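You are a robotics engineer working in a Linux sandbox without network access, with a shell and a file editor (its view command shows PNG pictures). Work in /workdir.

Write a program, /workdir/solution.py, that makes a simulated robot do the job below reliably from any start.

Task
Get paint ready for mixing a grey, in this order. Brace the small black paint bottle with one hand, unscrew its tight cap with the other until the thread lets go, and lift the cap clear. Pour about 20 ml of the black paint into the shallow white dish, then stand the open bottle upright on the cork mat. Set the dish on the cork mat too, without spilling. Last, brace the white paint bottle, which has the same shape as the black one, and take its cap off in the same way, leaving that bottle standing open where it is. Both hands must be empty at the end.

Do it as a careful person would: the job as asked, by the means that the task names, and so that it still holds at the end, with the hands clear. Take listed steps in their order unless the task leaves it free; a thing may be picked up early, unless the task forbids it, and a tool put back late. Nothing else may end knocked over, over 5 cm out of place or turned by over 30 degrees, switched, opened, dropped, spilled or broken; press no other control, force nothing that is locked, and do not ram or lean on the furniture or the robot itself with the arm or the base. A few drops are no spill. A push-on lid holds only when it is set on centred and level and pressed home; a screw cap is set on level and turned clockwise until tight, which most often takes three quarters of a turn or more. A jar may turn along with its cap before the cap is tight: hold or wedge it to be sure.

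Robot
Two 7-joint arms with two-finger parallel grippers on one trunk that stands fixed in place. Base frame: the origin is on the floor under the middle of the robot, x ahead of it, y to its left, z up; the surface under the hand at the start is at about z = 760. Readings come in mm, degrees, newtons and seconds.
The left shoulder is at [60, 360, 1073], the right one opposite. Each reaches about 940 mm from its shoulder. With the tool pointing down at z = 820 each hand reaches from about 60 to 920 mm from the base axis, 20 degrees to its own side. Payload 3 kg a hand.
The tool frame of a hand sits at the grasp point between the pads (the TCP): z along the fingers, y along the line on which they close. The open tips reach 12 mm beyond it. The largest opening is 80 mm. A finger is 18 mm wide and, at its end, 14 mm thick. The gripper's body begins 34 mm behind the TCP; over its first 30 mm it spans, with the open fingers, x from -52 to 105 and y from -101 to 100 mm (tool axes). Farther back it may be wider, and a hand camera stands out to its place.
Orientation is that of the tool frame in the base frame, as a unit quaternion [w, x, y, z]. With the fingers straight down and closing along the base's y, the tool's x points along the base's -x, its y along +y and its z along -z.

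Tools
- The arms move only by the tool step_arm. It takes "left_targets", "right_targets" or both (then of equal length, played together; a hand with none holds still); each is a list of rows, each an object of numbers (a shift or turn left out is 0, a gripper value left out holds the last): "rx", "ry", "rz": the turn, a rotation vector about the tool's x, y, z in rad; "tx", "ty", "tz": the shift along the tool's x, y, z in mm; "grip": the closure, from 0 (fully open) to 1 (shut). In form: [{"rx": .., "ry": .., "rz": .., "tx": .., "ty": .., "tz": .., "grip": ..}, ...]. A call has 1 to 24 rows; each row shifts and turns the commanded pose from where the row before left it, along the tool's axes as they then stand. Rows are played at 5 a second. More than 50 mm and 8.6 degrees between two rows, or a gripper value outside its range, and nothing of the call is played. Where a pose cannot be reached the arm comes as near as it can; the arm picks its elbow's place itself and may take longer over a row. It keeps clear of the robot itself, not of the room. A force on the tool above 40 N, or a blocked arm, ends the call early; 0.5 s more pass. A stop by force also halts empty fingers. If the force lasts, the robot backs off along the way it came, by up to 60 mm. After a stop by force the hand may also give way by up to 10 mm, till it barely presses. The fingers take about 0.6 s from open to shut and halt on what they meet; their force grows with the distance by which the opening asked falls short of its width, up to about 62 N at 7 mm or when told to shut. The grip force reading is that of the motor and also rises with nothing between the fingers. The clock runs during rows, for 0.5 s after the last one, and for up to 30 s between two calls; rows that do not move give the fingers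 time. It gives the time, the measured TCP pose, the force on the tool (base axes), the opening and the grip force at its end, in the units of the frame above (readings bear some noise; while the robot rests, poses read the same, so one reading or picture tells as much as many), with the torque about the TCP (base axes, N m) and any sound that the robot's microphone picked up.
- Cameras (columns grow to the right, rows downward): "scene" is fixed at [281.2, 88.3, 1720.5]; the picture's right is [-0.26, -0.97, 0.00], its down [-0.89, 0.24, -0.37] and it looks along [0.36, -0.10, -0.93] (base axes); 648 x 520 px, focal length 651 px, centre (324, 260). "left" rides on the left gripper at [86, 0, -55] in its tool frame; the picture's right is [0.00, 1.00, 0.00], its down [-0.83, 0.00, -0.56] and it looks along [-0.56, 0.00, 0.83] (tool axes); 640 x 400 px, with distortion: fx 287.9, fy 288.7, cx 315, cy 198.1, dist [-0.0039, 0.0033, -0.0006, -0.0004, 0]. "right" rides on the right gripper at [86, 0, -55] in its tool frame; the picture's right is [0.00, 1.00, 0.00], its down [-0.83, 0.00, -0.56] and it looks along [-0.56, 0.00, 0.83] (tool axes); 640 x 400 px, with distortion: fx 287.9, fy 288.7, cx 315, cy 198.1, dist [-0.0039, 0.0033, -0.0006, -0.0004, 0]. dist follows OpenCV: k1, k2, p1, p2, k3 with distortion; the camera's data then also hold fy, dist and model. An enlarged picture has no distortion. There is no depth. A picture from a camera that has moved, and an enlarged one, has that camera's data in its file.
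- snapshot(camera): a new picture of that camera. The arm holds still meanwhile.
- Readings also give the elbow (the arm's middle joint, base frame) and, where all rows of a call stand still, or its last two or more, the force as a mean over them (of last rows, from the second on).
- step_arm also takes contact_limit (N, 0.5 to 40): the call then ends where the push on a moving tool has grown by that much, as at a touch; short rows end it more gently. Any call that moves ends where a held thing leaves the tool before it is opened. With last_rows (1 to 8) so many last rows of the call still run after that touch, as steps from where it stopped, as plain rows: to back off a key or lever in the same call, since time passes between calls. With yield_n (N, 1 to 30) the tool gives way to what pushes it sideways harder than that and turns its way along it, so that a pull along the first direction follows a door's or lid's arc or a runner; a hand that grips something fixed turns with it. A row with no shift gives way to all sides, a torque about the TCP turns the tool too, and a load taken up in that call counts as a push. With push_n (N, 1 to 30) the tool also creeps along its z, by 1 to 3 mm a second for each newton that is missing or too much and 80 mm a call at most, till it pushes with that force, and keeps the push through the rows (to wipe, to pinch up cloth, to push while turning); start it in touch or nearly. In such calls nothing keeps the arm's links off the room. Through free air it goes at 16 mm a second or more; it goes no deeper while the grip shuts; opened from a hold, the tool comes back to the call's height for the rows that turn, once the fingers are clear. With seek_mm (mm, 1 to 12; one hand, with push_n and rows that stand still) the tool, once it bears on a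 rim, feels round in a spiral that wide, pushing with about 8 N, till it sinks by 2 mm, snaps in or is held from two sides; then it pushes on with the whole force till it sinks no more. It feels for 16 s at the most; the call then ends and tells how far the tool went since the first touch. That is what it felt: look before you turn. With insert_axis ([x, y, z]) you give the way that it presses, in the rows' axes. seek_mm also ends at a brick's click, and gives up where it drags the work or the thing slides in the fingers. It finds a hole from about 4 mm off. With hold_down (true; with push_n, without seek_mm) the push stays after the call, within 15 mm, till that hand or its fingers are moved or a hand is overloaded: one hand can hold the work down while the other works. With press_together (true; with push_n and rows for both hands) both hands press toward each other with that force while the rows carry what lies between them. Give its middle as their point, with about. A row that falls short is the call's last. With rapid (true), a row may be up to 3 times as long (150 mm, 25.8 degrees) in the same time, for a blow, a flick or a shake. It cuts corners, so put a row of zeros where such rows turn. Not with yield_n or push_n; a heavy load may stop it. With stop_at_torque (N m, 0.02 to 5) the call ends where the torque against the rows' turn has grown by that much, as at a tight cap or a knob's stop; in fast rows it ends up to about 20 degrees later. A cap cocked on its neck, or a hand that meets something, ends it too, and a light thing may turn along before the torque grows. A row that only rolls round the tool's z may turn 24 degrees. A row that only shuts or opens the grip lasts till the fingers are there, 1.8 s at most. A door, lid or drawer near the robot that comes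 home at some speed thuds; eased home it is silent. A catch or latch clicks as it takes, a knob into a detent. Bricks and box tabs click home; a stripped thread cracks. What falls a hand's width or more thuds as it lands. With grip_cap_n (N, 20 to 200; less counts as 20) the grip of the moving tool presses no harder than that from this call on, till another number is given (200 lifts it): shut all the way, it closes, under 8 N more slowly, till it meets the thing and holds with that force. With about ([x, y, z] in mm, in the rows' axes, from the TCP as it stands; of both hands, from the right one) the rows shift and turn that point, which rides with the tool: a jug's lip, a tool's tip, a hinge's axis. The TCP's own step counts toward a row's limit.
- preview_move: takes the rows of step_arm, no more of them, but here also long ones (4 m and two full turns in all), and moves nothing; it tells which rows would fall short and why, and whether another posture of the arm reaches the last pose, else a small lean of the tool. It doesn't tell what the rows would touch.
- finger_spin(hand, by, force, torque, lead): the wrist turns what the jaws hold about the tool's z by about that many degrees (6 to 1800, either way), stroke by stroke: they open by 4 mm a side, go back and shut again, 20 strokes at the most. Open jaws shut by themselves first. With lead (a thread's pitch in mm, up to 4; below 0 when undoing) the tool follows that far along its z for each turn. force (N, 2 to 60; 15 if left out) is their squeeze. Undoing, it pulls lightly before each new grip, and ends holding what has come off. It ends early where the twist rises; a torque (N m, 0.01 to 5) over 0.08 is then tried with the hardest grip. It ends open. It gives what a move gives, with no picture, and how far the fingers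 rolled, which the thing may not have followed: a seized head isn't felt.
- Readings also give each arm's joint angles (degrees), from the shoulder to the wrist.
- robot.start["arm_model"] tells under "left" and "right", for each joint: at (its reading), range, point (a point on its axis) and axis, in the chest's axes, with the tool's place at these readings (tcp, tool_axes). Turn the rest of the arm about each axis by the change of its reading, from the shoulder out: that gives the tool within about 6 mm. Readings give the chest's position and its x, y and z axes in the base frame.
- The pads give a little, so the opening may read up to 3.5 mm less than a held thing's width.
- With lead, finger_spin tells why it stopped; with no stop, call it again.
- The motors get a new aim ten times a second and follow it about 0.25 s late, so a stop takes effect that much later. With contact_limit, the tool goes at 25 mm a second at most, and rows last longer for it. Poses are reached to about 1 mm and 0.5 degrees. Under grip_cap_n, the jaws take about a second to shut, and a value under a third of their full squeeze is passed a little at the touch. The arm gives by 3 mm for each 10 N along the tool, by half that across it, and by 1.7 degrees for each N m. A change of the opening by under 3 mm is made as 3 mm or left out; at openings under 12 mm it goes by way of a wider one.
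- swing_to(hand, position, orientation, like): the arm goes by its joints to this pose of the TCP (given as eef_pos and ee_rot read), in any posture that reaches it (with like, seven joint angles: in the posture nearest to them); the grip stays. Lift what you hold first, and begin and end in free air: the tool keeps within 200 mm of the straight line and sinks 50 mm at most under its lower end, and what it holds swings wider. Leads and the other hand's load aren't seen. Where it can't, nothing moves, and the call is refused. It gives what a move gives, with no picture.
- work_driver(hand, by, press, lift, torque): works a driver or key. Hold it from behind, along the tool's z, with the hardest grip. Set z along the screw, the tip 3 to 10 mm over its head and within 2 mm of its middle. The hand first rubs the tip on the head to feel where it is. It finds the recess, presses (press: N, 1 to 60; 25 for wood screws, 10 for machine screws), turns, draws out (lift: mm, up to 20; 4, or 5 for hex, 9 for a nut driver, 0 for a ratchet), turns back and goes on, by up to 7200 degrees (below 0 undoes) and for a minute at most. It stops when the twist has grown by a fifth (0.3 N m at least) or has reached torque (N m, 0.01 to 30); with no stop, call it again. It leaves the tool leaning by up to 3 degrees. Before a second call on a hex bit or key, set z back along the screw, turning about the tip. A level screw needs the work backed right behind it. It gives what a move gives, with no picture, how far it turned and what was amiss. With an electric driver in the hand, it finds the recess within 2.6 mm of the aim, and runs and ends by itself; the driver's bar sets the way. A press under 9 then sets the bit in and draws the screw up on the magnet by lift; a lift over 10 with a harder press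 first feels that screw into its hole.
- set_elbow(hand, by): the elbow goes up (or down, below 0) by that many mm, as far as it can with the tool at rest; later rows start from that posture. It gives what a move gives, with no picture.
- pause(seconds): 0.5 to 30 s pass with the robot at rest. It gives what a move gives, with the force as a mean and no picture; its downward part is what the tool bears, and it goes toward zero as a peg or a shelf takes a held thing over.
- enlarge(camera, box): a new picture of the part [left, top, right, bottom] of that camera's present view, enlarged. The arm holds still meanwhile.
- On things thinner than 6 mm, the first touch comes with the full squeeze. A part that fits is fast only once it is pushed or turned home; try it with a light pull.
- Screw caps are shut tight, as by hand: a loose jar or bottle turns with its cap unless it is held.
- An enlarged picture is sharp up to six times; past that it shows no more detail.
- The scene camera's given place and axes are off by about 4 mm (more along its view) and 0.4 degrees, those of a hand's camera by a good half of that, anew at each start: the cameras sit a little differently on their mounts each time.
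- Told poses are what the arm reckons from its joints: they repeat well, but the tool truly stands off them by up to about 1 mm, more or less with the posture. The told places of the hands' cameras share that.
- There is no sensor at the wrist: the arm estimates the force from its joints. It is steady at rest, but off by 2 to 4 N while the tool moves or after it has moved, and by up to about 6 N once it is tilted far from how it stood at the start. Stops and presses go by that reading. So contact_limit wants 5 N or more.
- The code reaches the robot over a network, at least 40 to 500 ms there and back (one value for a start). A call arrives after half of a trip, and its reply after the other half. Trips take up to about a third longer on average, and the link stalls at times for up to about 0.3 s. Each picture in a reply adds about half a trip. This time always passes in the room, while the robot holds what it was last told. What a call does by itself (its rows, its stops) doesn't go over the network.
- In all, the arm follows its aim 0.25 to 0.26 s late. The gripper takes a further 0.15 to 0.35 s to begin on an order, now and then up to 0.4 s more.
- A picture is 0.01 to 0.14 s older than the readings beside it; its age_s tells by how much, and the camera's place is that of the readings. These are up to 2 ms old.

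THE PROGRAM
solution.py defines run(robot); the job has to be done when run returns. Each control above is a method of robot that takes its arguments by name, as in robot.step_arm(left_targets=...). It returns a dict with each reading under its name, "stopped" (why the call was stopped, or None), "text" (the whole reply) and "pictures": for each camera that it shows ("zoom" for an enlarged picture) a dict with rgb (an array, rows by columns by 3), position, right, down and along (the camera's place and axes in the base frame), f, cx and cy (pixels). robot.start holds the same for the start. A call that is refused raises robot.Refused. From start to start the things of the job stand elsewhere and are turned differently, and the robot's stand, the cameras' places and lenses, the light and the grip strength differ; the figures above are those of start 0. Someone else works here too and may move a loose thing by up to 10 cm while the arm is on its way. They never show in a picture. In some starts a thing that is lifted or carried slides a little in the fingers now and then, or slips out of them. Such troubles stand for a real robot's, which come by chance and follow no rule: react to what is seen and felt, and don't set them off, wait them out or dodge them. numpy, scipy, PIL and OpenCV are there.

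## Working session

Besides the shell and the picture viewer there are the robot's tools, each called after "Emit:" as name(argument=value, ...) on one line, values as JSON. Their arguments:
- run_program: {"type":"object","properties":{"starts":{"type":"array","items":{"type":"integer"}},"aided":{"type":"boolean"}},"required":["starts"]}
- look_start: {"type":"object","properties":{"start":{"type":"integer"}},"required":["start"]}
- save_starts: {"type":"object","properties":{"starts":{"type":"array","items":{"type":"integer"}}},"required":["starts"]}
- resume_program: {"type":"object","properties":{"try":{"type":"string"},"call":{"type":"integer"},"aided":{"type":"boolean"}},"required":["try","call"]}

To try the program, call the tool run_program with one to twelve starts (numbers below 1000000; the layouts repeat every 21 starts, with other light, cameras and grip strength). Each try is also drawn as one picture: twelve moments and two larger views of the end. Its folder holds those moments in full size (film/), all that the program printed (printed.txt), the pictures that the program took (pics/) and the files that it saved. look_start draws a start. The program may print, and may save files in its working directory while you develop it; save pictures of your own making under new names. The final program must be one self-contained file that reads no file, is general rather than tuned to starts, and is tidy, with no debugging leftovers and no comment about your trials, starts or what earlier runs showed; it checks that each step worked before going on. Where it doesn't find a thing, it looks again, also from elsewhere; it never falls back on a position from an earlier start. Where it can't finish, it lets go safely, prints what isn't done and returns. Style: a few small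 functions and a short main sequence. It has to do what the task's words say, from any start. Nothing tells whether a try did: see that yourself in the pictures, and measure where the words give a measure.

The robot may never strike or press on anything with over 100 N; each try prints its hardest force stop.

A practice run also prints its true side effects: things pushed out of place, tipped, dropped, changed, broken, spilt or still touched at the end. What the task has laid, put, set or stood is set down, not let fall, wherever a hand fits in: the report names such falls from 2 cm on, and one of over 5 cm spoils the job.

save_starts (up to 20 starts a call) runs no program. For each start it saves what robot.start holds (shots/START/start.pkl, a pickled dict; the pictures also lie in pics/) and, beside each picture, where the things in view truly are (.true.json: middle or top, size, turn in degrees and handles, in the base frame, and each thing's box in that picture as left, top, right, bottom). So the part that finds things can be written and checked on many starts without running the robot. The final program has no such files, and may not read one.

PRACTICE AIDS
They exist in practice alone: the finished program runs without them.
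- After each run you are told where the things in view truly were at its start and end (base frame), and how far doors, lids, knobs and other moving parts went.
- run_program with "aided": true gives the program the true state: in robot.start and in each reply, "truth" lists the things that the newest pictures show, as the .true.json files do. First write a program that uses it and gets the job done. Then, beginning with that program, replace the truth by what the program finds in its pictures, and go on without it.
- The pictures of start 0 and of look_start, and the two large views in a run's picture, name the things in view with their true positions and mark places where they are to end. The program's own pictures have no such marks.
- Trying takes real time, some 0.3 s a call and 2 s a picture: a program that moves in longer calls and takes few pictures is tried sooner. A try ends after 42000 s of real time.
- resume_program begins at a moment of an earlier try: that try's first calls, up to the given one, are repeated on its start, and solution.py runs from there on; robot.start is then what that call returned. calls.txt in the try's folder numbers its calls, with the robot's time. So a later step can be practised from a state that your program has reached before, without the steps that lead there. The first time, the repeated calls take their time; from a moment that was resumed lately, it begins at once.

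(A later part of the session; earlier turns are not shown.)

```bash
cd /workdir; ls; wc -l src/*.py; cat mk.sh; cat src/a_head.py src/b_arm.py src/c_see.py
```

```text
dev
mk.sh
pics
runs
shots
solution.py
src
start0
tab.py
tab2.py
   99 src/a_head.py
   96 src/b_arm.py
  141 src/c_see.py
  156 src/d_things.py
   98 src/e_rig.py
  277 src/f_plan.py
   93 src/g_look.py
  164 src/h_act.py
   42 src/i_pour.py
   37 src/j_main.py
 1203 total
cd /workdir; cat src/*.py > solution.py; [ "$1" = final ] || cat dev/debug.py >> solution.py; python -c "import ast;ast.parse(open('solution.py').read())" && wc -l solution.py
"""Get paint ready for mixing a grey: uncap, pour, set on the mat, uncap the second bottle.

Lengths are in mm and angles in degrees. A pose is a 4 x 4 matrix in the base frame.
"""
from collections import namedtuple
from copy import deepcopy
from itertools import product

import cv2
import numpy as np
from scipy import ndimage
from scipy.spatial.transform import Rotation

TABLE = 760.0
X, Y, Z = np.eye(3)
HANDS = ("right", "left")
OTHER = {"right": "left", "left": "right"}
RANDOM = np.random.default_rng(0)


class Retry(Exception):
    """A step was broken off and is to be planned anew."""


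class Stuck(Retry):
    """Like Retry, but the hands have to let go first."""


class Lost(Stuck):
    """Like Stuck, and the things have to be searched for again."""


# ---------------------------------------------------------------- geometry

def norm(v):
    return np.linalg.norm(v, axis=-1)


def unit(v):
    return v / norm(v)[..., None]


def turn(axis, degrees):
    """Rotation matrices about axis 0, 1 or 2."""
    c, s = np.cos(np.radians(degrees)), np.sin(np.radians(degrees))
    i, j = (axis + 1) % 3, (axis + 2) % 3
    rot = np.zeros(np.shape(c) + (3, 3))
    rot[..., axis, axis] = 1
    rot[..., i, i], rot[..., j, j], rot[..., j, i], rot[..., i, j] = c, c, s, -s
    return rot


def pose(place=(0, 0, 0), rot=np.eye(3)):
    """One pose, or a stack of them."""
    out = np.zeros(np.broadcast_shapes(np.shape(place)[:-1], np.shape(rot)[:-2]) + (4, 4))
    out[..., :3, :3], out[..., :3, 3], out[..., 3, 3] = rot, place, 1
    return out


def spot(frame):
    return frame[..., :3, 3]


def axes(frame):
    return frame[..., :3, :3]


def shifted(frame, by):
    return pose(by) @ frame


def apply(frame, points):
    return np.asarray(points) @ np.swapaxes(axes(frame), -1, -2) + spot(frame)[..., None, :]


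def heading(degrees):
    return turn(2, degrees)[..., 0]


def bearing(v):
    return np.degrees(np.arctan2(v[..., 1], v[..., 0]))


def pointing(azimuth, pitch):
    """Tool axes with the fingers `pitch` under the level, closing level, camera on top."""
    return turn(2, azimuth) @ turn(1, 90 + pitch) @ turn(2, 180)


def offset(a, b):
    """The shift in the base frame and the rotation vector in a's frame that lead from a to b."""
    return spot(b) - spot(a), Rotation.from_matrix(np.swapaxes(axes(a), -1, -2) @ axes(b)).as_rotvec()


def line(a, b, step, degrees):
    """Poses along the straight line from a to b, without a."""
    shift, twist = offset(a, b)
    count = int(max(norm(shift).max() / step, np.degrees(norm(twist).max()) / degrees) - 1e-6) + 1
    return [pose(spot(a) + part * shift, axes(a) @ Rotation.from_rotvec(part * twist).as_matrix())
            for part in np.arange(1, count + 1) / count]
# ---------------------------------------------------------------- the arms' kinematics and shape

SIDE = {"right": 1, "left": -1}
SHOULDER = {"right": np.array([60, -360, 1073.0]), "left": np.array([60, 360, 1073.0])}
LINKS = np.array([[0, 0, 0]] * 3 + [[82.5, 0, 316], [-82.5, 0, 384], [0, 0, 0], [-88, 0, 207]])
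JOINT_LOW = np.array([-164, -99, -164, 28, -164, -33, -209])
JOINT_HIGH = np.array([164, 99, 164, 160, 164, 179, 119])
LENS = pose([86, 0, -55], turn(1, -34.05) @ turn(2, 90))


def beads(first, last, radius, count):
    """A row of spheres (x, y, z, radius)."""
    return np.c_[np.linspace(first, last, count), np.full(count, radius)]


SHAPE = [
    beads([0, 0, -270], [0, 0, -90], 85, 3),
    beads([0, -65, 0], [0, 65, 0], 75, 2),
    beads([0, 0, 110], [0, 0, 230], 75, 2),
    beads([0, -55, 0], [0, 55, 0], 75, 2),
    np.r_[beads([0, 0, -290], [0, 0, -210], 72, 2), beads([0, 60, -150], [0, 85, -70], 58, 3),
          beads([0, 0, 0], [0, 75, 0], 68, 3)],
    beads([-88, 0, -42], [-88, 0, 70], 52, 4),
    np.r_[beads([0, -60, -128], [0, -60, -128], 32, 1), beads([0, -82, -54], [0, 82, -54], 24, 7),
          beads([0, -82, -83], [0, 82, -83], 24, 7), beads([-34, -8, -63], [-34, 8, -63], 20, 2),
          beads([92, 0, -65], [92, 0, -65], 22, 1), beads([58, 0, -81], [58, 0, -81], 12, 1)],
]
LINK_OF = np.concatenate([[i] * len(part) for i, part in enumerate(SHAPE)])
RADII = np.concatenate(SHAPE)[:, 3]


def fingers(gap):
    """Spheres round the fingers, in the tool frame."""
    tip, root = gap / 2 + 7, gap / 2 + 14
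    return np.r_[beads([0, -tip, 2], [0, tip, 2], 12, 2), beads([0, -root, -20], [0, root, -20], 15, 2)]


def chain(hand, q):
    """The frame of every link for postures q; the last is the tool's."""
    q, frame, links = np.asarray(q, float), pose(SHOULDER[hand]), []
    for i in range(7):
        frame = frame @ pose(LINKS[i], turn(1, q[..., i]) if i % 2 else turn(2, SIDE[hand] * q[..., i]))
        links.append(frame)
    return links


def spheres(hand, q, extra):
    """Centres and radii of the spheres that cover an arm and of `extra` ones that ride on its tool."""
    links = chain(hand, q)
    centres = [apply(link, part[:, :3] * [1, SIDE[hand], 1]) for link, part in zip(links, SHAPE)]
    return np.concatenate(centres + [apply(links[-1], extra[:, :3])], -2), np.r_[RADII, extra[:, 3]]


def slack(q):
    """How far postures are from a joint limit."""
    return np.minimum(q - JOINT_LOW, JOINT_HIGH - q).min(-1)


def postures(hand, tool):
    """Sampled postures that put the tool at a pose."""
    s, q7 = SIDE[hand], np.arange(-203.0, 115, 3)
    wrist = axes(tool) @ turn(2, -s * q7)
    reach = np.einsum("nji,nj->ni", wrist, spot(tool) - wrist @ LINKS[6] - SHOULDER[hand])
    upper, fore = norm(LINKS[3]), norm(LINKS[4])
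    kink = np.arctan2(LINKS[3, 0], LINKS[3, 2]) - np.arctan2(LINKS[4, 0], LINKS[4, 2])
    found = []
    with np.errstate(invalid="ignore"):
        q4 = np.degrees(kink + np.arccos((norm(reach) ** 2 - upper ** 2 - fore ** 2) / (2 * upper * fore)))
        span = LINKS[3] @ turn(1, q4) + LINKS[4]
        bend = np.arccos(span[:, 2] / np.hypot(reach[:, 0], reach[:, 2]))
        for sign in (1, -1):
            q6 = (np.degrees(sign * bend - np.arctan2(reach[:, 0], reach[:, 2])) + 107) % 360 - 107
            seen = np.einsum("nij,nj->ni", turn(1, q6), reach)
            q5 = (bearing(span) - bearing(seen) + 180) % 360 - 180
            arm = wrist @ turn(1, -q6) @ turn(2, -q5) @ turn(1, -q4)
            for flip in (1, -1):
                q1 = bearing(flip * arm[:, :, 2])
                q2 = flip * np.degrees(np.arccos(arm[:, 2, 2]))
                q3 = bearing(flip * arm[:, 2] * [-1, 1, 1])
                found.append(np.c_[s * q1, q2, s * q3, q4, s * q5, q6, q7])
        q = np.concatenate(found)
        return q[(slack(q) > 10) & (np.abs(q[:, [0, 2]]).max(1) < 125)]


def follow(hand, q, tools):
    """Postures after short straight moves to poses, as the arm makes them; NaN where it cannot."""
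    start = q
    for _ in range(3):
        links = np.stack(chain(hand, q), 1)
        shafts = np.where(np.arange(7)[:, None] % 2, links[..., :3, 1], SIDE[hand] * links[..., :3, 2])
        tool = links[:, -1]
        rates = np.concatenate([np.cross(shafts, spot(tool)[:, None] - spot(links)) / 500, shafts], -1)
        error = np.c_[(spot(tools) - spot(tool)) / 500, np.cross(axes(tool), axes(tools), axis=-2).sum(-1) / 2]
        gram = np.swapaxes(rates, 1, 2) @ rates + 1e-5 * np.eye(6)
        q = q + np.degrees(rates @ np.linalg.solve(gram, error[..., None]))[..., 0]
    return np.where(((norm(error) < 0.004) & (np.abs(q - start).max(1) < 15))[:, None], q, np.nan)


# ---------------------------------------------------------------- pictures

def grid(*ranges):
    return np.stack(np.meshgrid(*ranges, indexing="ij"), -1)


def ring(radius, height, count=48):
    return radius * heading(np.arange(count) * 360 / count) + height * Z


def lathe(*profile):
    """Points on circles (radius, height) round the z axis."""
    return np.concatenate([ring(radius, height) for radius, height in profile])


def box(xs, ys, zs):
    return grid(xs, ys, zs).reshape(-1, 3).astype(float)


def mean(values, axis, least=1):
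    """Mean of what is not NaN; NaN where fewer than `least` values are there."""
    count = np.isfinite(values).sum(axis)
    return np.where(count >= least, np.nansum(values, axis) / np.maximum(count, 1), np.nan)


class View:
    """A picture with its camera. Whatever the spheres in `cover` hide reads as NaN."""

    def __init__(self, picture, error=np.zeros(3), cover=np.zeros((0, 4))):
        self.axes = np.array([picture[key] for key in ("right", "down", "along")], float)
        self.place = picture["position"] + error @ self.axes
        self.focal = np.array([picture["f"], picture.get("fy", picture["f"])])
        self.centre = np.array([picture["cx"], picture["cy"]]) - 0.5
        self.rgb = picture["rgb"].astype(np.float32)
        if picture.get("dist") is not None:
            lens = np.r_[np.c_[np.diag(self.focal), self.centre], [Z]]
            self.rgb = cv2.undistort(self.rgb, lens, np.array(picture["dist"], float))
        red, green, blue = np.moveaxis(np.log(cv2.GaussianBlur(self.rgb, (0, 0), 0.8) + 6), -1, 0)
        self.tone = np.dstack([red - blue, green - blue - 0.55 * (red - blue), green])
        hidden = self.covered(cover)
        self.rgb[hidden] = self.tone[hidden] = np.nan
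        self.wood = self.cork = None

    def bench_tone(self):
        """The usual tone of the bench in front of the robot."""
        return np.nanmedian(self.tones(box(range(460, 660, 10), range(-400, 400, 10), TABLE)), 0)

    def sort(self, bench):
        """Mark the pixels that show bare wood and those that show cork."""
        red, yellow, _ = np.moveaxis(self.tone - bench, -1, 0)
        warm = np.where(np.isnan(red), np.nan, np.abs(red) < 0.36).astype(np.float32)
        self.wood = warm * (np.abs(yellow) < 0.05)
        self.cork = warm * (np.abs(yellow - 0.1) < 0.055)

    def covered(self, cover):
        rows, columns = self.rgb.shape[:2]
        pixels = grid(np.arange(2, rows, 4), np.arange(2, columns, 4))[..., ::-1]
        rays = unit(np.dstack([(pixels - self.centre) / self.focal, np.ones(pixels.shape[:2])])) @ self.axes
        centres, radii = cover[:, :3] - self.place, cover[:, 3] + 5
        outside = norm(centres) > radii + 5
        hit = (rays @ centres[outside].T > np.sqrt(norm(centres[outside]) ** 2 - radii[outside] ** 2)).any(-1)
        hidden = cv2.resize(hit.astype(np.uint8), (columns, rows), interpolation=cv2.INTER_NEAREST) > 0
        hidden[:3] = hidden[-3:] = hidden[:, :3] = hidden[:, -3:] = True
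        return hidden

    def project(self, points):
        local = (points - self.place) @ self.axes.T
        return self.centre + self.focal * local[..., :2] / np.maximum(local[..., 2:], 1e-3)

    def read(self, image, pixels):
        flat = np.clip(pixels, -9, 9999).astype(np.float32).reshape(-1, 2)
        padded = np.resize(flat, (len(flat) // 1024 + 1, 1024, 2))
        values = cv2.remap(image, padded, None, cv2.INTER_LINEAR, borderValue=(np.nan,) * 3)
        return values.reshape((-1,) + image.shape[2:])[:len(flat)].reshape(pixels.shape[:-1] + image.shape[2:])

    def tones(self, points):
        """Redness, yellowness and brightness where the points appear."""
        return self.read(self.tone, self.project(points))

    def outline(self, part, count=60):
        """Points round the silhouette of a convex part, and their normals in the picture."""
        pixels = self.project(part)
        hull = cv2.convexHull(pixels.astype(np.float32), returnPoints=False)[:, 0]
        hull = np.r_[hull, hull[0]]
        sides = np.diff(pixels[hull], axis=0)
        length = np.r_[0, np.cumsum(norm(sides))]
        at = (np.arange(count) + 0.5) * length[-1] / count
        along = unit(sides[np.searchsorted(length, at) - 1])
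        return np.stack([np.interp(at, length, c) for c in part[hull].T], 1), along[:, ::-1] * [1, -1]


def any_edge(slope):
    return np.sqrt(norm(slope - 0.7 * slope.mean(-1, keepdims=True)))


def dark_inside(slope):
    return np.sqrt(np.maximum(slope.mean(-1), 0))


def fit(views, parts, moves, reach, strength=any_edge):
    """The amounts of `moves` (points -> their shift per mm) that lay the parts' outlines on edges."""
    across, edges, rates = np.arange(-30, 30.1, 0.5), [], []
    for view, part in product(views, parts):
        if ((part - view.place) @ view.axes[2]).min() > 20:
            points, normals = view.outline(part)
            pixels = view.project(points)
            profile = view.read(view.rgb, pixels[:, None] + across[:, None] * normals[:, None])
            edge = strength(np.gradient(profile, axis=1))
            edges.append(np.nan_to_num(edge - mean(edge, 1)[:, None]))
            rates.append(np.stack([((view.project(points + move(points)) - pixels) * normals).sum(1)
                                   for move in moves]))
    edges, rates, best = np.concatenate(edges), np.concatenate(rates, 1), np.zeros(len(moves))
    rows = np.arange(len(edges))
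    for span, count in ((reach, 17), (reach / 8, 7), (reach / 32, 7)):
        tried = best + grid(*[np.linspace(-span, span, count)] * len(moves)).reshape(-1, len(moves))
        low, part = np.divmod(np.clip(2 * tried @ rates + 60, 0, 119.9), 1)
        low = low.astype(int)
        score = (edges[rows, low] * (1 - part) + edges[rows, low + 1] * part).sum(1)
        best = tried[(score - 1e-3 * norm(tried)).argmax()]
    return best


def slides(directions):
    return [lambda points, way=way: way for way in directions]


PADS = [box((-8.5, 10), (side * 39.5, side * 49), (-5.1, 8.9)) for side in (1, -1)]


def mount_error(pictures):
    """How far a hand's camera sits from its told place, judged by its own open finger pads."""
    views = []
    for picture in pictures:
        views.append(View(picture))
        views[-1].place, views[-1].axes = spot(LENS), axes(LENS).T
    shift = np.zeros(3)
    for reach in (8, 2):
        shift += fit(views, [pad + shift for pad in PADS], slides(np.eye(3)), reach, dark_inside)
    return -shift @ axes(LENS)
```

```bash
cd /workdir; cat src/d_things.py src/e_rig.py
```

```text
# ---------------------------------------------------------------- the things of the job

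class Thing:
    """Something that stands on the bench; `frame` sits under its middle.

    `parts` are convex point sets for its outline, `inner` and `outer` pairs of points across that
    outline (x away from the camera), `bulk` spheres that cover it and `grips` tool poses in its frame.
    """
    yaws, step = (0,), 5

    def __init__(self, name, shade=1):
        self.name, self.shade, self.frame = name, shade, None
        self.home, self.turned = None, 0.0

    @property
    def place(self):
        return spot(self.frame)

    def likeness(self, view, frames):
        """From 0 to 1: paler than the wood all round, and lighter or darker on top."""
        frames = pose(spot(frames), turn(2, bearing(spot(frames) - view.place)))
        contrast = view.tones(apply(frames, self.inner)) - view.tones(apply(frames, self.outer))
        paler, shaded = -contrast[..., 0] / 0.25, self.shade * contrast[..., 2] / 0.25
        outline = mean(np.clip(np.maximum(paler, shaded / 2), 0, 1), 1, least=0.6 * len(self.inner))
        return outline * np.clip(mean(shaded[:, self.top], 1), 0, 1)

    def search(self, views, middle, spans):
        """The best frame on a grid round a point, and its likeness in each view."""
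        places = middle + box(*[np.arange(-span, span + 1, self.step) for span in spans], 0)
        frames = pose(places[:, None], turn(2, self.yaws)).reshape(-1, 4, 4)
        seen = np.array([self.likeness(view, frames) for view in views])
        best = agreement(seen).argmax()
        return frames[best], seen[:, best]

    def settle(self, views, frame, reaches=(8, 2)):
        """The frame near this one at which the outline lies on the pictures' edges."""
        for reach in reaches:
            moves = slides([X, Y]) + [lambda points: np.cross(Z, points - spot(frame)) / 100] * (len(self.yaws) > 1)
            x, y, *twist = fit(views, [apply(frame, part) for part in self.parts], moves, reach)
            frame = shifted(frame, [x, y, 0]) @ pose(rot=turn(2, np.degrees(sum(twist) / 100)))
        return frame

    def approach(self, tools):
        """The poses from which the tool comes in: high over the thing, then next to it."""
        near = tools @ pose([0, 0, -45])
        return [shifted(near, 90 * Z), near]


def agreement(seen):
    return np.nansum(seen, 0) / (np.isfinite(seen).sum(0) + 0.25)


class Bottle(Thing):
    radius, height, opening, width, pace = 17.5, 100.0, 80, (29, 38), 20
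    body = lathe((17.5, 0), (17.5, 72), (13, 81))
    parts, open_parts = (body, lathe((12, 84), (12, 100))), (body, lathe((9.5, 84), (9.5, 96)))
    inner = np.r_[box(0, (-11, 11), (15, 35, 55)), box(-4, (-13.5, 13.5), 75), [[-14, 0, 76], [-12, 0, 10]],
                  box(0, (-5, 5), 92), [[4, 0, 94]]]
    outer = np.r_[box(0, (-24, 24), (15, 35, 55)), box(-4, (-24, 24), 75), [[-28, 0, 0], [-28, 0, 0]],
                  box(0, (-22, 22), 92), [[26, 0, 100]]]
    top = [6, 7, 8]
    bulk = beads([0, 0, 12], [0, 0, 82], 18, 5)
    grips = [pose([0, 0, height], pointing(0, pitch)) for height, pitch in ((53, 8), (55, 18), (62, 40))]
    capped, poured_at = True, 40.0

    def approach(self, tools):
        near = shifted(tools, -60 * heading(bearing(tools[..., :3, 2])))
        return [shifted(near, 120 * Z), near]


class Cap(Thing):
    radius, height, opening, width, pace = 12.0, 16.0, 38, (19, 27), 25
    bulk = beads([0, 0, 8], [0, 0, 8], 14, 1)
    grips = [pose([0, 0, 14], pointing(0, 60))]


class Dish(Thing):
    radius, height, opening, width, pace = 46.0, 25.0, 17, (0.5, 9), 10
    parts = (lathe((36, 0), (45.5, 25)),)
    inner = ring(41, 23, 12)
    outer = ring(53, 12.5, 12) + ring(12.5, 0, 12)[:, :1] * Z
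    top = slice(None)
    bulk = np.c_[ring(31, 14, 10), np.full(10, 17)]
    grips = [pose([-44.6, 0, 25], turn(1, 180 - 27) @ turn(2, flip)) for flip in (90, -90)]
    rim, floor = ring(45.9, 25), lathe(*[(radius, 5.7) for radius in 33 * np.sqrt(np.linspace(0.03, 1, 20))])
    depths = np.arange(0, 15, 0.1)
    wall = np.stack([ring(33.5 + depth / 2, 5.7 + depth, 96) for depth in depths], 1)

    def paint(self, view):
        """The ml of black paint in a close picture: a puddle goes by its area, more by its level on the wall."""
        place = self.place
        for reach in (4, 1):
            place = place + fit([view], [place + self.rim], slides(np.eye(3)), reach)
        wall, floor = (view.read(view.rgb, view.project(place + points)).mean(-1) for points in (self.wall, self.floor))
        wall, floor = wall[np.isfinite(wall).all(1)], floor[np.isfinite(floor)]
        paler = (view.tones(place + ring(50, 25)) - view.tones(place + ring(43, 24)))[:, 0]
        if len(wall) < 12 or not mean(np.clip(paler / 0.2, 0, 1), 0) > 0.6:
            raise Retry("the dish is not under the bottle")
        white = np.median(wall[:, -40:], 1)
        shade = np.median(wall / white[:, None], 0)
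        if shade.min() > 0.55:
            return 10 * np.mean(floor < 0.45 * np.median(white))
        edge = ndimage.gaussian_filter1d(shade, 3, order=1)[:-15].argmax()
        depth = self.depths[edge] + (-0.45 if shade[edge + 10] > 0.86 else 1.0)  # at rest it creeps up the wall
        self.note = (self.depths[edge], shade[edge + 10], np.median(white))
        return np.pi * (33.5 + depth / 4) ** 2 * depth / 1000


class Mat(Thing):
    radius, height, half = 115.0, 8.0, np.array([57.5, 100])
    parts = (box((-57.5, 57.5), (-100, 100), 8),)
    yaws, step = range(-90, 90, 10), 12
    border = np.r_[box((-1, 1), (-0.8, -0.4, 0, 0.4, 0.8), 0), box((-0.7, 0, 0.7), (-1, 1), 0)]
    inner, outer = border * [49, 91, 0] + 8 * Z, border * [68, 111, 0]

    def likeness(self, view, frames):
        """From 0 to 1: cork inside the outline and none outside."""
        inner, outer = (view.read(view.cork, view.project(apply(frames, points)))
                        for points in (self.inner, self.outer))
        return np.minimum(mean(inner * (1 - outer), 1, least=8) / 0.8, 1)

    def margin(self, places):
        """How far places lie inside the mat's edge."""
        return (self.half - np.abs((places - self.place) @ axes(self.frame))[..., :2]).min(-1)


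class Bench:
    """Where the bench is bare, and how far any point is from the clutter on it."""
    cell = 10
    cells = [200, -850, TABLE] + cell * grid(range(90), range(171), range(45))

    def __init__(self, views, things):
        floor = self.cells[:, :, 0]
        tones = mean(np.array([view.tones(floor[:40, 55:116]) for view in views]), 0)
        rise = np.median(np.nan_to_num(tones[2:] - tones[:-2]) @ [1, 0, 1], 1)
        self.edge = floor[rise.argmax() + 1, 0, 0]
        self.middle = np.array([max(self.edge + 90, 510), -20, TABLE])
        empty = False
        for view in views:
            bare = cv2.erode(np.nan_to_num(view.wood + view.cork).clip(0, 1), np.ones((3, 3)))
            empty = empty | (view.read(bare, view.project(self.cells[:, :, :30:2])) > 0.9)
        tops = np.where(empty.any(-1), empty.argmax(-1), empty.shape[-1]) * 2.0 * self.cell
        tops[floor[..., 0] < self.edge + 25] = 0
        for thing in things:
            tops[norm(floor - thing.place) < thing.radius + 16] = 0
        tall = ndimage.binary_propagation(ndimage.binary_opening(tops > 30, np.ones((2, 2))), mask=tops > 0)
        self.tops = np.where(tall, np.maximum(tops, 100), 0)
        solid = self.cells[..., 2] - TABLE < self.tops[..., None]
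        self.distance = ndimage.distance_transform_edt(~solid, self.cell) - self.cell / 2
        self.bare = ndimage.distance_transform_edt(~tall & (floor[..., 0] > self.edge), self.cell) - self.cell

    def lookup(self, table, points):
        index = np.moveaxis((points - self.cells[0, 0, 0]) / self.cell, -1, 0)[:table.ndim]
        return ndimage.map_coordinates(table, index, order=1, mode="nearest")


# ---------------------------------------------------------------- the robot and what it knows

class Rig:
    """The robot's newest readings, the poses it aims at, and the things round it."""

    def __init__(self, robot):
        self.robot, self.now = robot, {key: value for key, value in robot.start.items() if key.startswith(HANDS)}
        self.aim = {hand: self.tool(hand) for hand in HANDS}
        self.held, self.grip = dict.fromkeys(HANDS), dict.fromkeys(HANDS)
        self.way_out = {hand: [] for hand in HANDS}
        self.black, self.white = Bottle("black bottle", shade=-1), Bottle("white bottle")
        self.dish, self.mat, self.caps = Dish("dish"), Mat("cork mat"), []
        self.bench, self.camera_error, self.bench_tone = None, {}, {}

    def tool(self, hand):
        w, *xyz = self.now[hand + "_ee_rot"]
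        return pose(self.now[hand + "_eef_pos"], Rotation.from_quat([*xyz, w]).as_matrix())

    def posture(self, hand):
        return np.array(self.now[hand + "_joint angles"], float)

    def gap(self, hand):
        return self.now[hand + "_finger_gap"]

    def holder(self, thing):
        return next((hand for hand in HANDS if self.held[hand] is thing), None)

    def carried(self, hand):
        """The frame of what a hand holds."""
        return self.aim[hand] @ np.linalg.inv(self.grip[hand])

    def standing(self):
        return [thing for thing in [self.black, self.white, self.dish] + self.caps
                if thing.frame is not None and not self.holder(thing)]

    def arm(self, hand, q=None):
        """Spheres (x, y, z, radius) round an arm, its fingers and its load."""
        extra = load(self.held[hand], self.grip[hand], self.gap(hand))
        return np.c_[spheres(hand, self.posture(hand) if q is None else q, extra)]

    def call(self, control, **arguments):
        """Use a control; gives why it was stopped, if it was."""
        reply = getattr(self.robot, control)(**arguments)
        self.now.update({key: reply[key] for key in self.now if key in reply})
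        return reply["stopped"]

    def glide(self, hand, keys, step=30, degrees=7, **options):
        """Move along straight lines through poses; gives why the move was stopped, if it was."""
        keys = [self.aim[hand], *keys]
        poses = keys[:1] + [p for a, b in zip(keys, keys[1:]) for p in line(a, b, step, degrees)]
        for first in range(0, len(poses) - 1, 24):
            part = np.array(poses[first:first + 25])
            shifts, twists = offset(part[:-1], part[1:])
            rows = np.c_[np.einsum("nij,ni->nj", axes(part[:-1]), shifts), twists].tolist()
            rows = [dict(zip(("tx", "ty", "tz", "rx", "ry", "rz"), row)) for row in rows]
            stopped = self.call("step_arm", **{hand + "_targets": rows}, **options)
            self.aim[hand] = part[-1]
            if stopped or norm(spot(self.tool(hand)) - spot(part[-1])) > 10:
                self.aim[hand] = self.tool(hand)
                return stopped or "it fell short"
        return None

    def move(self, hand, keys, step=30, degrees=7):
        """Like glide, for a move that nothing should stop."""
        stopped = self.glide(hand, keys, step, degrees)
        if stopped:
            raise Retry(f"the {hand} hand was stopped: {stopped}")

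    def jaws(self, hand, opening):
        self.call("step_arm", **{hand + "_targets": [{"grip": 1 - opening / 80}, {}, {}]})

    def swing(self, hand, q):
        tool = chain(hand, q)[-1]
        *xyz, w = Rotation.from_matrix(axes(tool)).as_quat().tolist()
        stopped = self.call("swing_to", hand=hand, position=spot(tool).tolist(), orientation=[w, *xyz],
                            like=q.tolist())
        self.aim[hand] = self.tool(hand) if stopped else tool
        if stopped:
            raise Retry(f"the {hand} arm was stopped: {stopped}")

    def picture(self, camera):
        """A new picture, and the spheres that may hide things in it."""
        return self.robot.snapshot(camera=camera)["pictures"][camera], np.vstack([self.arm(h) for h in HANDS])

    def view(self, camera, shot=None):
        picture, cover = shot or self.picture(camera)
        view = View(picture, self.camera_error.get(camera, np.zeros(3)), cover)
        view.sort(self.bench_tone.setdefault(camera, view.bench_tone()))
        return view


def load(thing, grip, gap):
    """Spheres round the fingers and a thing in them, in the tool frame."""
    if thing is None:
        return fingers(gap)
    return np.r_[fingers(gap), np.c_[apply(np.linalg.inv(grip), thing.bulk[:, :3]), thing.bulk[:, 3]]]
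```

```bash
cd /workdir; cat src/f_plan.py src/g_look.py
```

```text
# ---------------------------------------------------------------- planning

Way = namedtuple("Way", "cost hand grip frames first last")
TRUNK = beads([-20, 0, 760], [-20, 0, 1080], 150, 4)
LIFT = 18
TILTS = (0, 20, 40, 60, 75, 90, 105)


class Space:
    """What is in the way of one arm that has `extra` spheres on its tool."""

    def __init__(self, rig, hand, extra, ignore=None, other=None):
        self.hand, self.extra, self.bench = hand, extra, rig.bench
        self.things = [thing for thing in rig.standing() if thing is not ignore]
        self.balls = np.r_[rig.arm(OTHER[hand]) if other is None else other, rig.arm(hand)[:len(SHAPE[0])], TRUNK]

    def outside(self, centres, radii, body):
        """The least distance from spheres to anything; the first `body` of them also keep off the bench top."""
        squares = (centres ** 2).sum(-1)[..., None] + (self.balls[:, :3] ** 2).sum(-1) - 2 * centres @ self.balls[:, :3].T
        room = (np.sqrt(np.abs(squares)) - self.balls[:, 3]).min(-1)
        height = centres[..., 2] - TABLE
        room[:, :body] = np.minimum(room, np.minimum(height, 730 - height))[:, :body]
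        if self.bench:
            room = np.minimum(room, self.bench.lookup(self.bench.distance, centres))
        for thing in self.things:
            aside = norm((centres - thing.place)[..., :2]) - thing.radius
            over = centres[..., 2] - thing.place[2] - thing.height
            room = np.minimum(room, np.hypot(np.maximum(aside, 0), np.maximum(over, 0)))
        return (room - radii).min(-1)

    def round_tool(self, tools):
        balls = np.r_[SHAPE[-1][1:], self.extra]
        return self.outside(apply(tools, balls[:, :3]), balls[:, 3], len(SHAPE[-1]) - 1)

    def round_arm(self, q):
        centres, radii = spheres(self.hand, q, self.extra)
        fore, tool = np.flatnonzero(LINK_OF == 4)[:4], np.flatnonzero(LINK_OF == 6)[1:]
        folded = norm(centres[:, fore, None] - centres[:, None, tool]) - radii[fore, None] - radii[tool]
        first = np.flatnonzero(LINK_OF == 3)[0]
        return np.minimum(self.outside(centres[:, first:], radii[first:], len(RADII) - first), folded.min((1, 2)) + 10)

    def rehearse(self, q, keys, cost):
        """Follow stacks of key poses from postures q. Gives the rows that get through, their costs and ends."""
        rows = np.arange(len(q))
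        margin, limit = self.round_arm(q).min(initial=7) - 1, slack(q).min(initial=10) - 1
        for a, b in zip(keys, keys[1:]):
            if not len(rows):
                break
            poses = line(a[rows], b[rows], 25, 8)
            shift, twist = offset(a[rows], b[rows])
            length, alive = norm(shift) + 150 * norm(twist), np.arange(len(rows))
            for tools in poses:
                after = follow(self.hand, q, tools[alive])
                keep = slack(after) > limit
                room = self.round_arm(after[keep])
                keep[keep], room = room > margin, room[room > margin]
                travel, q, alive = norm(after - q)[keep], after[keep], alive[keep]
                strain = (np.maximum(30 - room, 0) / 12) ** 2 + (np.maximum(28 - slack(q), 0) / 10) ** 2
                cost = cost[keep] + length[alive] / len(poses) * (1 + strain) + travel
            rows = rows[alive]
        return rows, cost, q

    def first_postures(self, tools):
        """A random clear posture for each pose, NaN where there is none."""
        q = np.full((len(tools), 7), np.nan)
        kinds, kind = np.unique(tools.reshape(-1, 16).round(3), axis=0, return_inverse=True)
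        for k, tool in enumerate(kinds.reshape(-1, 4, 4)):
            options, mine = postures(self.hand, tool), kind.ravel() == k
            options = options[self.round_arm(options) > 20]
            if len(options):
                q[mine] = RANDOM.choice(options, mine.sum())
        return q

    def ways(self, grip, frames, keys, cost, now, fresh, most=600):
        """Those of many sampled paths that the arm can follow, cheapest first."""
        fits = np.isfinite(cost)
        for tools in keys[not fresh:]:
            fits[fits] = (norm(spot(tools[fits]) - SHOULDER[self.hand]) < 915) & (self.round_tool(tools[fits]) > 6)
        rows = np.flatnonzero(fits)[:2 * most]
        q = self.first_postures(keys[0][rows]) if fresh else np.tile(now, (len(rows), 1))
        rows, q = rows[np.isfinite(q[:, 0])][:most], q[np.isfinite(q[:, 0])][:most]
        through, cost, last = self.rehearse(q, [tools[rows] for tools in keys], cost[rows] + norm(q - now))
        return [Way(cost[k], self.hand, grip, [f[rows[through[k]]] for f in frames], q[through[k]], last[k])
                for k in cost.argsort()]

    def route(self, start, goal):
        """Postures along a clear path in joint space."""
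        margin = min(25, self.round_arm(np.array([start, goal])).min() - 3)
        for count, spread in ((1, 0), (150, 15), (300, 35), (600, 60), (1500, 60)):
            vias = start + (goal - start) * np.sort(RANDOM.random((count, 2, 1)), 1)
            vias = np.clip(vias + RANDOM.normal(0, spread, (count, 1, 7)), JOINT_LOW + 12, JOINT_HIGH - 12)
            paths = np.concatenate([np.tile(start, (count, 1, 1)), vias, np.tile(goal, (count, 1, 1))], 1)
            for leg, part in product((1, 0, 2), np.linspace(0, 1, 20)):
                q = paths[:, leg] + part * (paths[:, leg + 1] - paths[:, leg])
                paths = paths[self.round_arm(q) > margin]
            if len(paths):
                best = paths[norm(np.diff(paths, axis=1)).sum(1).argmin()]
                return best[[0, 3]] if spread == 0 else best
        raise Retry(f"no clear way for the {self.hand} arm")


def sample(rig, thing, errand, hand, grip, frame=None, q=None, count=3000):
    """Ways to run an errand with a thing held at `frame` in posture q, or taken up anew if these are None.

    An errand turns a stack of first frames into random frames for the thing to go through, and their costs.
    """
    fresh = frame is None
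    if fresh:
        start, q = pose(thing.place, turn(2, 10 * RANDOM.integers(36, size=count))), rig.posture(hand)
    else:
        start = np.tile(frame, (count, 1, 1))
    frames, cost = errand(rig, thing, start)
    keys = [frame @ grip for frame in [start] + frames]
    before = thing.approach(keys[0]) if fresh else []
    after = [] if errand is to_pour else thing.approach(keys[-1])[::-1]
    space = Space(rig, hand, load(thing, grip, thing.opening), ignore=thing)
    return space.ways(grip, [start] + frames, before + keys + after, cost, q, fresh)


def plan_anew(rig, thing, errand, grips=None):
    found = [way for hand, grip in product(HANDS, grips or thing.grips) for way in sample(rig, thing, errand, hand, grip)]
    return sorted(found, key=lambda way: way.cost)


def plan(rig, thing, errand):
    """Ways to run an errand, in the present grip if there is one; cheapest first."""
    hand = rig.holder(thing)
    if hand:
        return sample(rig, thing, errand, hand, rig.grip[hand], rig.carried(hand), rig.posture(hand))
    return plan_anew(rig, thing, errand)


def imagined(rig, thing, frame):
    """A copy of the rig with the hands at rest and a thing standing at a frame, and the copy of that thing."""
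    twin, thing = deepcopy((rig, thing), {id(rig.robot): rig.robot, id(rig.bench): rig.bench})
    thing.frame, twin.held = frame, dict.fromkeys(HANDS)
    twin.now.update({hand + "_joint angles": lookout(hand, *LOOKOUTS[-1]) for hand in HANDS})
    return twin, thing


def plan_change(rig, thing, works):
    """A way to stand a thing somewhere else, such that `works(rig, thing)` holds afterwards."""
    tried = []
    for way in plan(rig, thing, to_middle):
        place = spot(way.frames[-1])
        if len(tried) < 8 and all(norm(place - other) > 60 for other in tried):
            tried.append(place)
            if len(works(*imagined(rig, thing, pose(place)))) > 3:
                return way
    return None


def yaw_of(frames):
    return bearing(frames[..., :3, 0])


def turned(start, spread):
    """Random yaws round those of the frames."""
    return yaw_of(start) + np.clip(RANDOM.laplace(0, spread, len(start)), -160, 160)


def ferry(start, places, yaws):
    """Random paths to places: just over the bench, or now and then high over what stands there."""
    count = len(start)
    high = RANDOM.random(count) < 0.15
    level = TABLE + np.where(high, 125, LIFT)
    first, last = (np.c_[p[:, :2], np.maximum(p[:, 2], level)] for p in (spot(start), places))
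    detour = RANDOM.normal(size=(count, 3)) * RANDOM.choice([0, 40, 120], (count, 1)) * (1 - Z)
    halfway = yaws + (yaw_of(start) - yaws) * RANDOM.uniform(-0.1, 1.1, count)
    return [pose(first, axes(start)), pose((first + last) / 2 + detour, turn(2, halfway)),
            pose(last, turn(2, yaws)), pose(places, turn(2, yaws))], 800.0 * high


def scatter(middle, spread, count):
    return middle * (1 - Z) + TABLE * Z + RANDOM.normal(0, spread, (count, 3)) * (1 - Z)


def crowding(rig, thing, places, wanted):
    """A cost for leaving a thing at places: endless where it cannot stand, and growing near other things."""
    rooms = [norm((places - other.place)[:, :2]) - other.radius for other in rig.standing() if other is not thing]
    room = np.min(rooms + [-rig.mat.margin(places)], 0) - thing.radius
    stands = (room > 25) & (rig.bench.lookup(rig.bench.bare, places) > thing.radius + 15)
    return np.where(stands, 8 * np.maximum(wanted - room, 0), np.inf)


def to_side(rig, thing, start):
    """To a free place close by."""
    places = scatter(spot(start), 130, len(start))
    frames, cost = ferry(start, places, turned(start, 25))
    return frames, cost + crowding(rig, thing, places, 130)


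def to_middle(rig, thing, start):
    """To a free place that both hands reach well."""
    places = scatter(rig.bench.middle, 90, len(start))
    frames, cost = ferry(start, places, turned(start, 50))
    return frames, cost + crowding(rig, thing, places, 110) + 5 * norm(places - rig.bench.middle)


def to_home(rig, thing, start):
    """Back to where it was first taken, turned as it was then if that can be done."""
    astray = RANDOM.random(len(start)) < 0.3
    back = thing.turned + yaw_of(start) * bool(rig.holder(thing))
    yaws = np.where(astray, turned(start, 50), yaw_of(start) - (back + 180) % 360 + 180)
    frames, cost = ferry(start, np.tile(thing.home, (len(start), 1)), yaws)
    return frames, cost + 3000 * astray


def to_mat(rig, thing, start):
    """The bottle goes to one end of the mat and the dish to the rest of it."""
    across, along = (20, (55, 70)) if isinstance(thing, Bottle) else (5, (5, 46))
    count = len(start)
    local = np.c_[RANDOM.uniform(-across, across, count),
                  RANDOM.uniform(*along, count) * RANDOM.choice([-1, 1], count), np.full(count, rig.mat.height)]
    return ferry(start, apply(rig.mat.frame, local), turned(start, 50))


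def pouring(dish, yaw, tilt):
    """The bottle's frame at a tilt, with its lip over the dish and its side clear of the rim."""
    ahead = np.interp(tilt, TILTS, (-78, -52, -16, -10, -10, -8, -5))
    height = np.interp(tilt, TILTS, (96 + LIFT, 112, 94, 72, 58, 48, 48))
    return pose(dish, turn(2, yaw)) @ pose([ahead, 0, height], turn(1, tilt)) @ pose([-9.5, 0, -96])


def to_pour(rig, thing, start):
    """To the dish, and through all the tilts that pouring may need, swivelling a little on the way."""
    yaws = turned(start, 50)
    swivel = RANDOM.uniform(-50, 50, len(start)) * RANDOM.integers(2, size=len(start))
    tilted = [pouring(rig.dish.place, yaws + swivel * min(tilt / 60, 1), tilt) for tilt in TILTS]
    frames, cost = ferry(start, spot(tilted[0]), yaws)
    return frames + tilted[1:], cost


def to_brace(distance):
    """An errand that brings a bottle about this far toward the middle."""
    def errand(rig, thing, start):
        if not distance:
            return [], np.zeros(len(start))
        places = scatter(thing.place + distance * unit(rig.bench.middle - thing.place), distance / 4, len(start))
        frames, cost = ferry(start, places, turned(start, 60))
        return frames, cost + crowding(rig, thing, places, 0)
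    return errand


def twists(rig, bottle, brace, count=120):
    """Ways for the other hand to face the bracing one, turn the cap and lift it off."""
    hand, grip, cap = OTHER[brace.hand], Cap.grips[0], Cap("cap")
    arcs = RANDOM.choice([(-45, 45), (-45, 45), (-50, 10), (-10, 50)], count)
    frames = [brace.frames[-1] @ pose([0, 0, 84], turn(2, 180 + end)) for end in arcs.T]
    frames += [shifted(frames[1], 30 * Z), brace.frames[-1] @ pose([90, 0, 124], turn(2, 180 + arcs.mean(1)))]
    keys = cap.approach(frames[0] @ grip) + [frame @ grip for frame in frames]
    bracing = rig.arm(brace.hand, brace.last)[np.flatnonzero(LINK_OF < 6)]
    space = Space(rig, hand, load(None, None, cap.opening), ignore=bottle, other=bracing)
    return space.ways(grip, frames, keys, 15.0 * (90 - np.diff(arcs)[:, 0]), rig.posture(hand), True)


def pairs_at(rig, bottle, distance=0):
    """Ways for a bracing hand and a turning one, cheapest first."""
    braces = {}
    for way in plan_anew(rig, bottle, to_brace(distance), bottle.grips[:1]):
        braces.setdefault((way.hand, round(yaw_of(way.frames[-1]) / 10), way.last[6] > 0), way)
    pairs = [(brace, twist) for brace in braces.values() for twist in twists(rig, bottle, brace)[:1]]
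    return sorted(pairs, key=lambda pair: pair[0].cost + pair[1].cost)


def plan_uncapping(rig, bottle):
    """A way for each hand, or None. The bottle stays where it is if both can work there."""
    for distance in (0, 60, 120, 200):
        pairs = pairs_at(rig, bottle, distance)
        for brace, twist in pairs[:8] if bottle is rig.black else []:
            if len(sample(rig, bottle, to_pour, brace.hand, brace.grip, brace.frames[-1], brace.last)) > 10:
                return brace, twist
        if pairs:
            return pairs[0]
    return None


# ---------------------------------------------------------------- looking

NEUTRAL = np.array([0, 0, 0, 110, 0, 80, 0])
LOOKOUTS = [((430, 40, 1160), (560, 40, TABLE)), ((620, 300, 1160), (660, 300, TABLE)),
            ((400, 470, 1180), (580, 230, TABLE))]


def lookout(hand, place, target):
    """A posture in which a hand's camera looks at a point; y counts toward the hand's own side."""
    place, target = np.array([place, target]) * [1, -SIDE[hand], 1]
    along = unit(target - place)
    right = unit(np.cross(X, along))
    options = postures(hand, pose(place, np.c_[right, np.cross(along, right), along]) @ np.linalg.inv(LENS))
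    return options[norm(options - NEUTRAL).argmin()]


def travel(rig, hand, goal):
    """Swing an empty hand to a posture, clear of everything."""
    if np.abs(goal - rig.posture(hand)).max() > 4:
        path = Space(rig, hand, fingers(rig.gap(hand))).route(rig.posture(hand), goal)
        for a, b in zip(path, path[1:]):
            for q in np.linspace(a, b, int(np.abs(b - a).max() / 70) + 2)[1:]:
                rig.swing(hand, q)


def back_out(rig, hand):
    rig.move(hand, rig.way_out[hand], step=20)
    rig.way_out[hand] = []


def rest(rig):
    """Draw the empty hands back to where they overlook the bench."""
    free = [hand for hand in HANDS if not rig.held[hand]]
    for hand in sorted(free, key=lambda hand: -rig.aim[hand][2, 3]):
        back_out(rig, hand)
        travel(rig, hand, lookout(hand, *LOOKOUTS[-1]))


def survey(rig, jitter=0):
    """Find the things and the clutter from several places with both hands' cameras."""
    rest(rig)
    views = []
    for hand in HANDS:
        rig.jaws(hand, 80)
        shots = []
        for place, target in LOOKOUTS:
            travel(rig, hand, lookout(hand, place + RANDOM.uniform(-jitter, jitter, 3), target))
            shots.append(rig.picture(hand))
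        rig.camera_error[hand] = mount_error([picture for picture, _ in shots])
        views += [rig.view(hand, shot) for shot in shots]
    for thing in (rig.mat, rig.dish, rig.black, rig.white):
        find(rig, thing, views)
    rig.bench = Bench(views, rig.standing())
    rig.camera_error["scene"] = np.zeros(3)
    scene = rig.view("scene")
    parts = [apply(thing.frame, part) for thing in (rig.mat, rig.dish, rig.black, rig.white) for part in thing.parts]
    rig.camera_error["scene"] = -scene.axes @ np.r_[fit([scene], parts, slides([X, Y]), 22), 0]


def find(rig, thing, views):
    frame, seen = thing.search(views, np.array([610, 0, TABLE]), (300, 560))
    if agreement(seen) < (0.6 if thing is rig.mat else 0.78):
        raise Lost(f"the {thing.name} was not found")
    if thing is not rig.mat and rig.mat.margin(spot(frame)) > 0:
        frame = shifted(frame, rig.mat.height * Z)
    thing.frame = thing.settle(views, frame, (12, 3))


def has_moved(thing, views):
    """Follow a thing if it is no longer where it was."""
    _, here = thing.search(views, thing.place, (thing.step, thing.step))
    if np.isnan(here).all() or np.nanmax(here) > 0.85:
        return False
    frame, there = thing.search(views, thing.place, (120, 120))
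    if agreement(there) > max(0.66, agreement(here) + 0.12):
        thing.frame = thing.settle(views, frame)
        return True
    if (here < 0.3).sum() > 1 and np.nanmax(here) < 0.5:
        raise Lost(f"the {thing.name} is not where it was")
    return False


def look(rig, hand=None, target=None):
    """Check that everything is where it was, and place `target` exactly with a hand's camera."""
    views = {camera: rig.view(camera) for camera in HANDS + ("scene",)}
    moved = [thing.name for thing in (rig.black, rig.white, rig.dish, rig.mat)
             if not rig.holder(thing) and has_moved(thing, list(views.values()))]
    if moved:
        raise Retry(f"the {' and the '.join(moved)} moved")
    if target:
        target.frame = target.settle([views[hand]], target.frame, (10, 3, 1))
```

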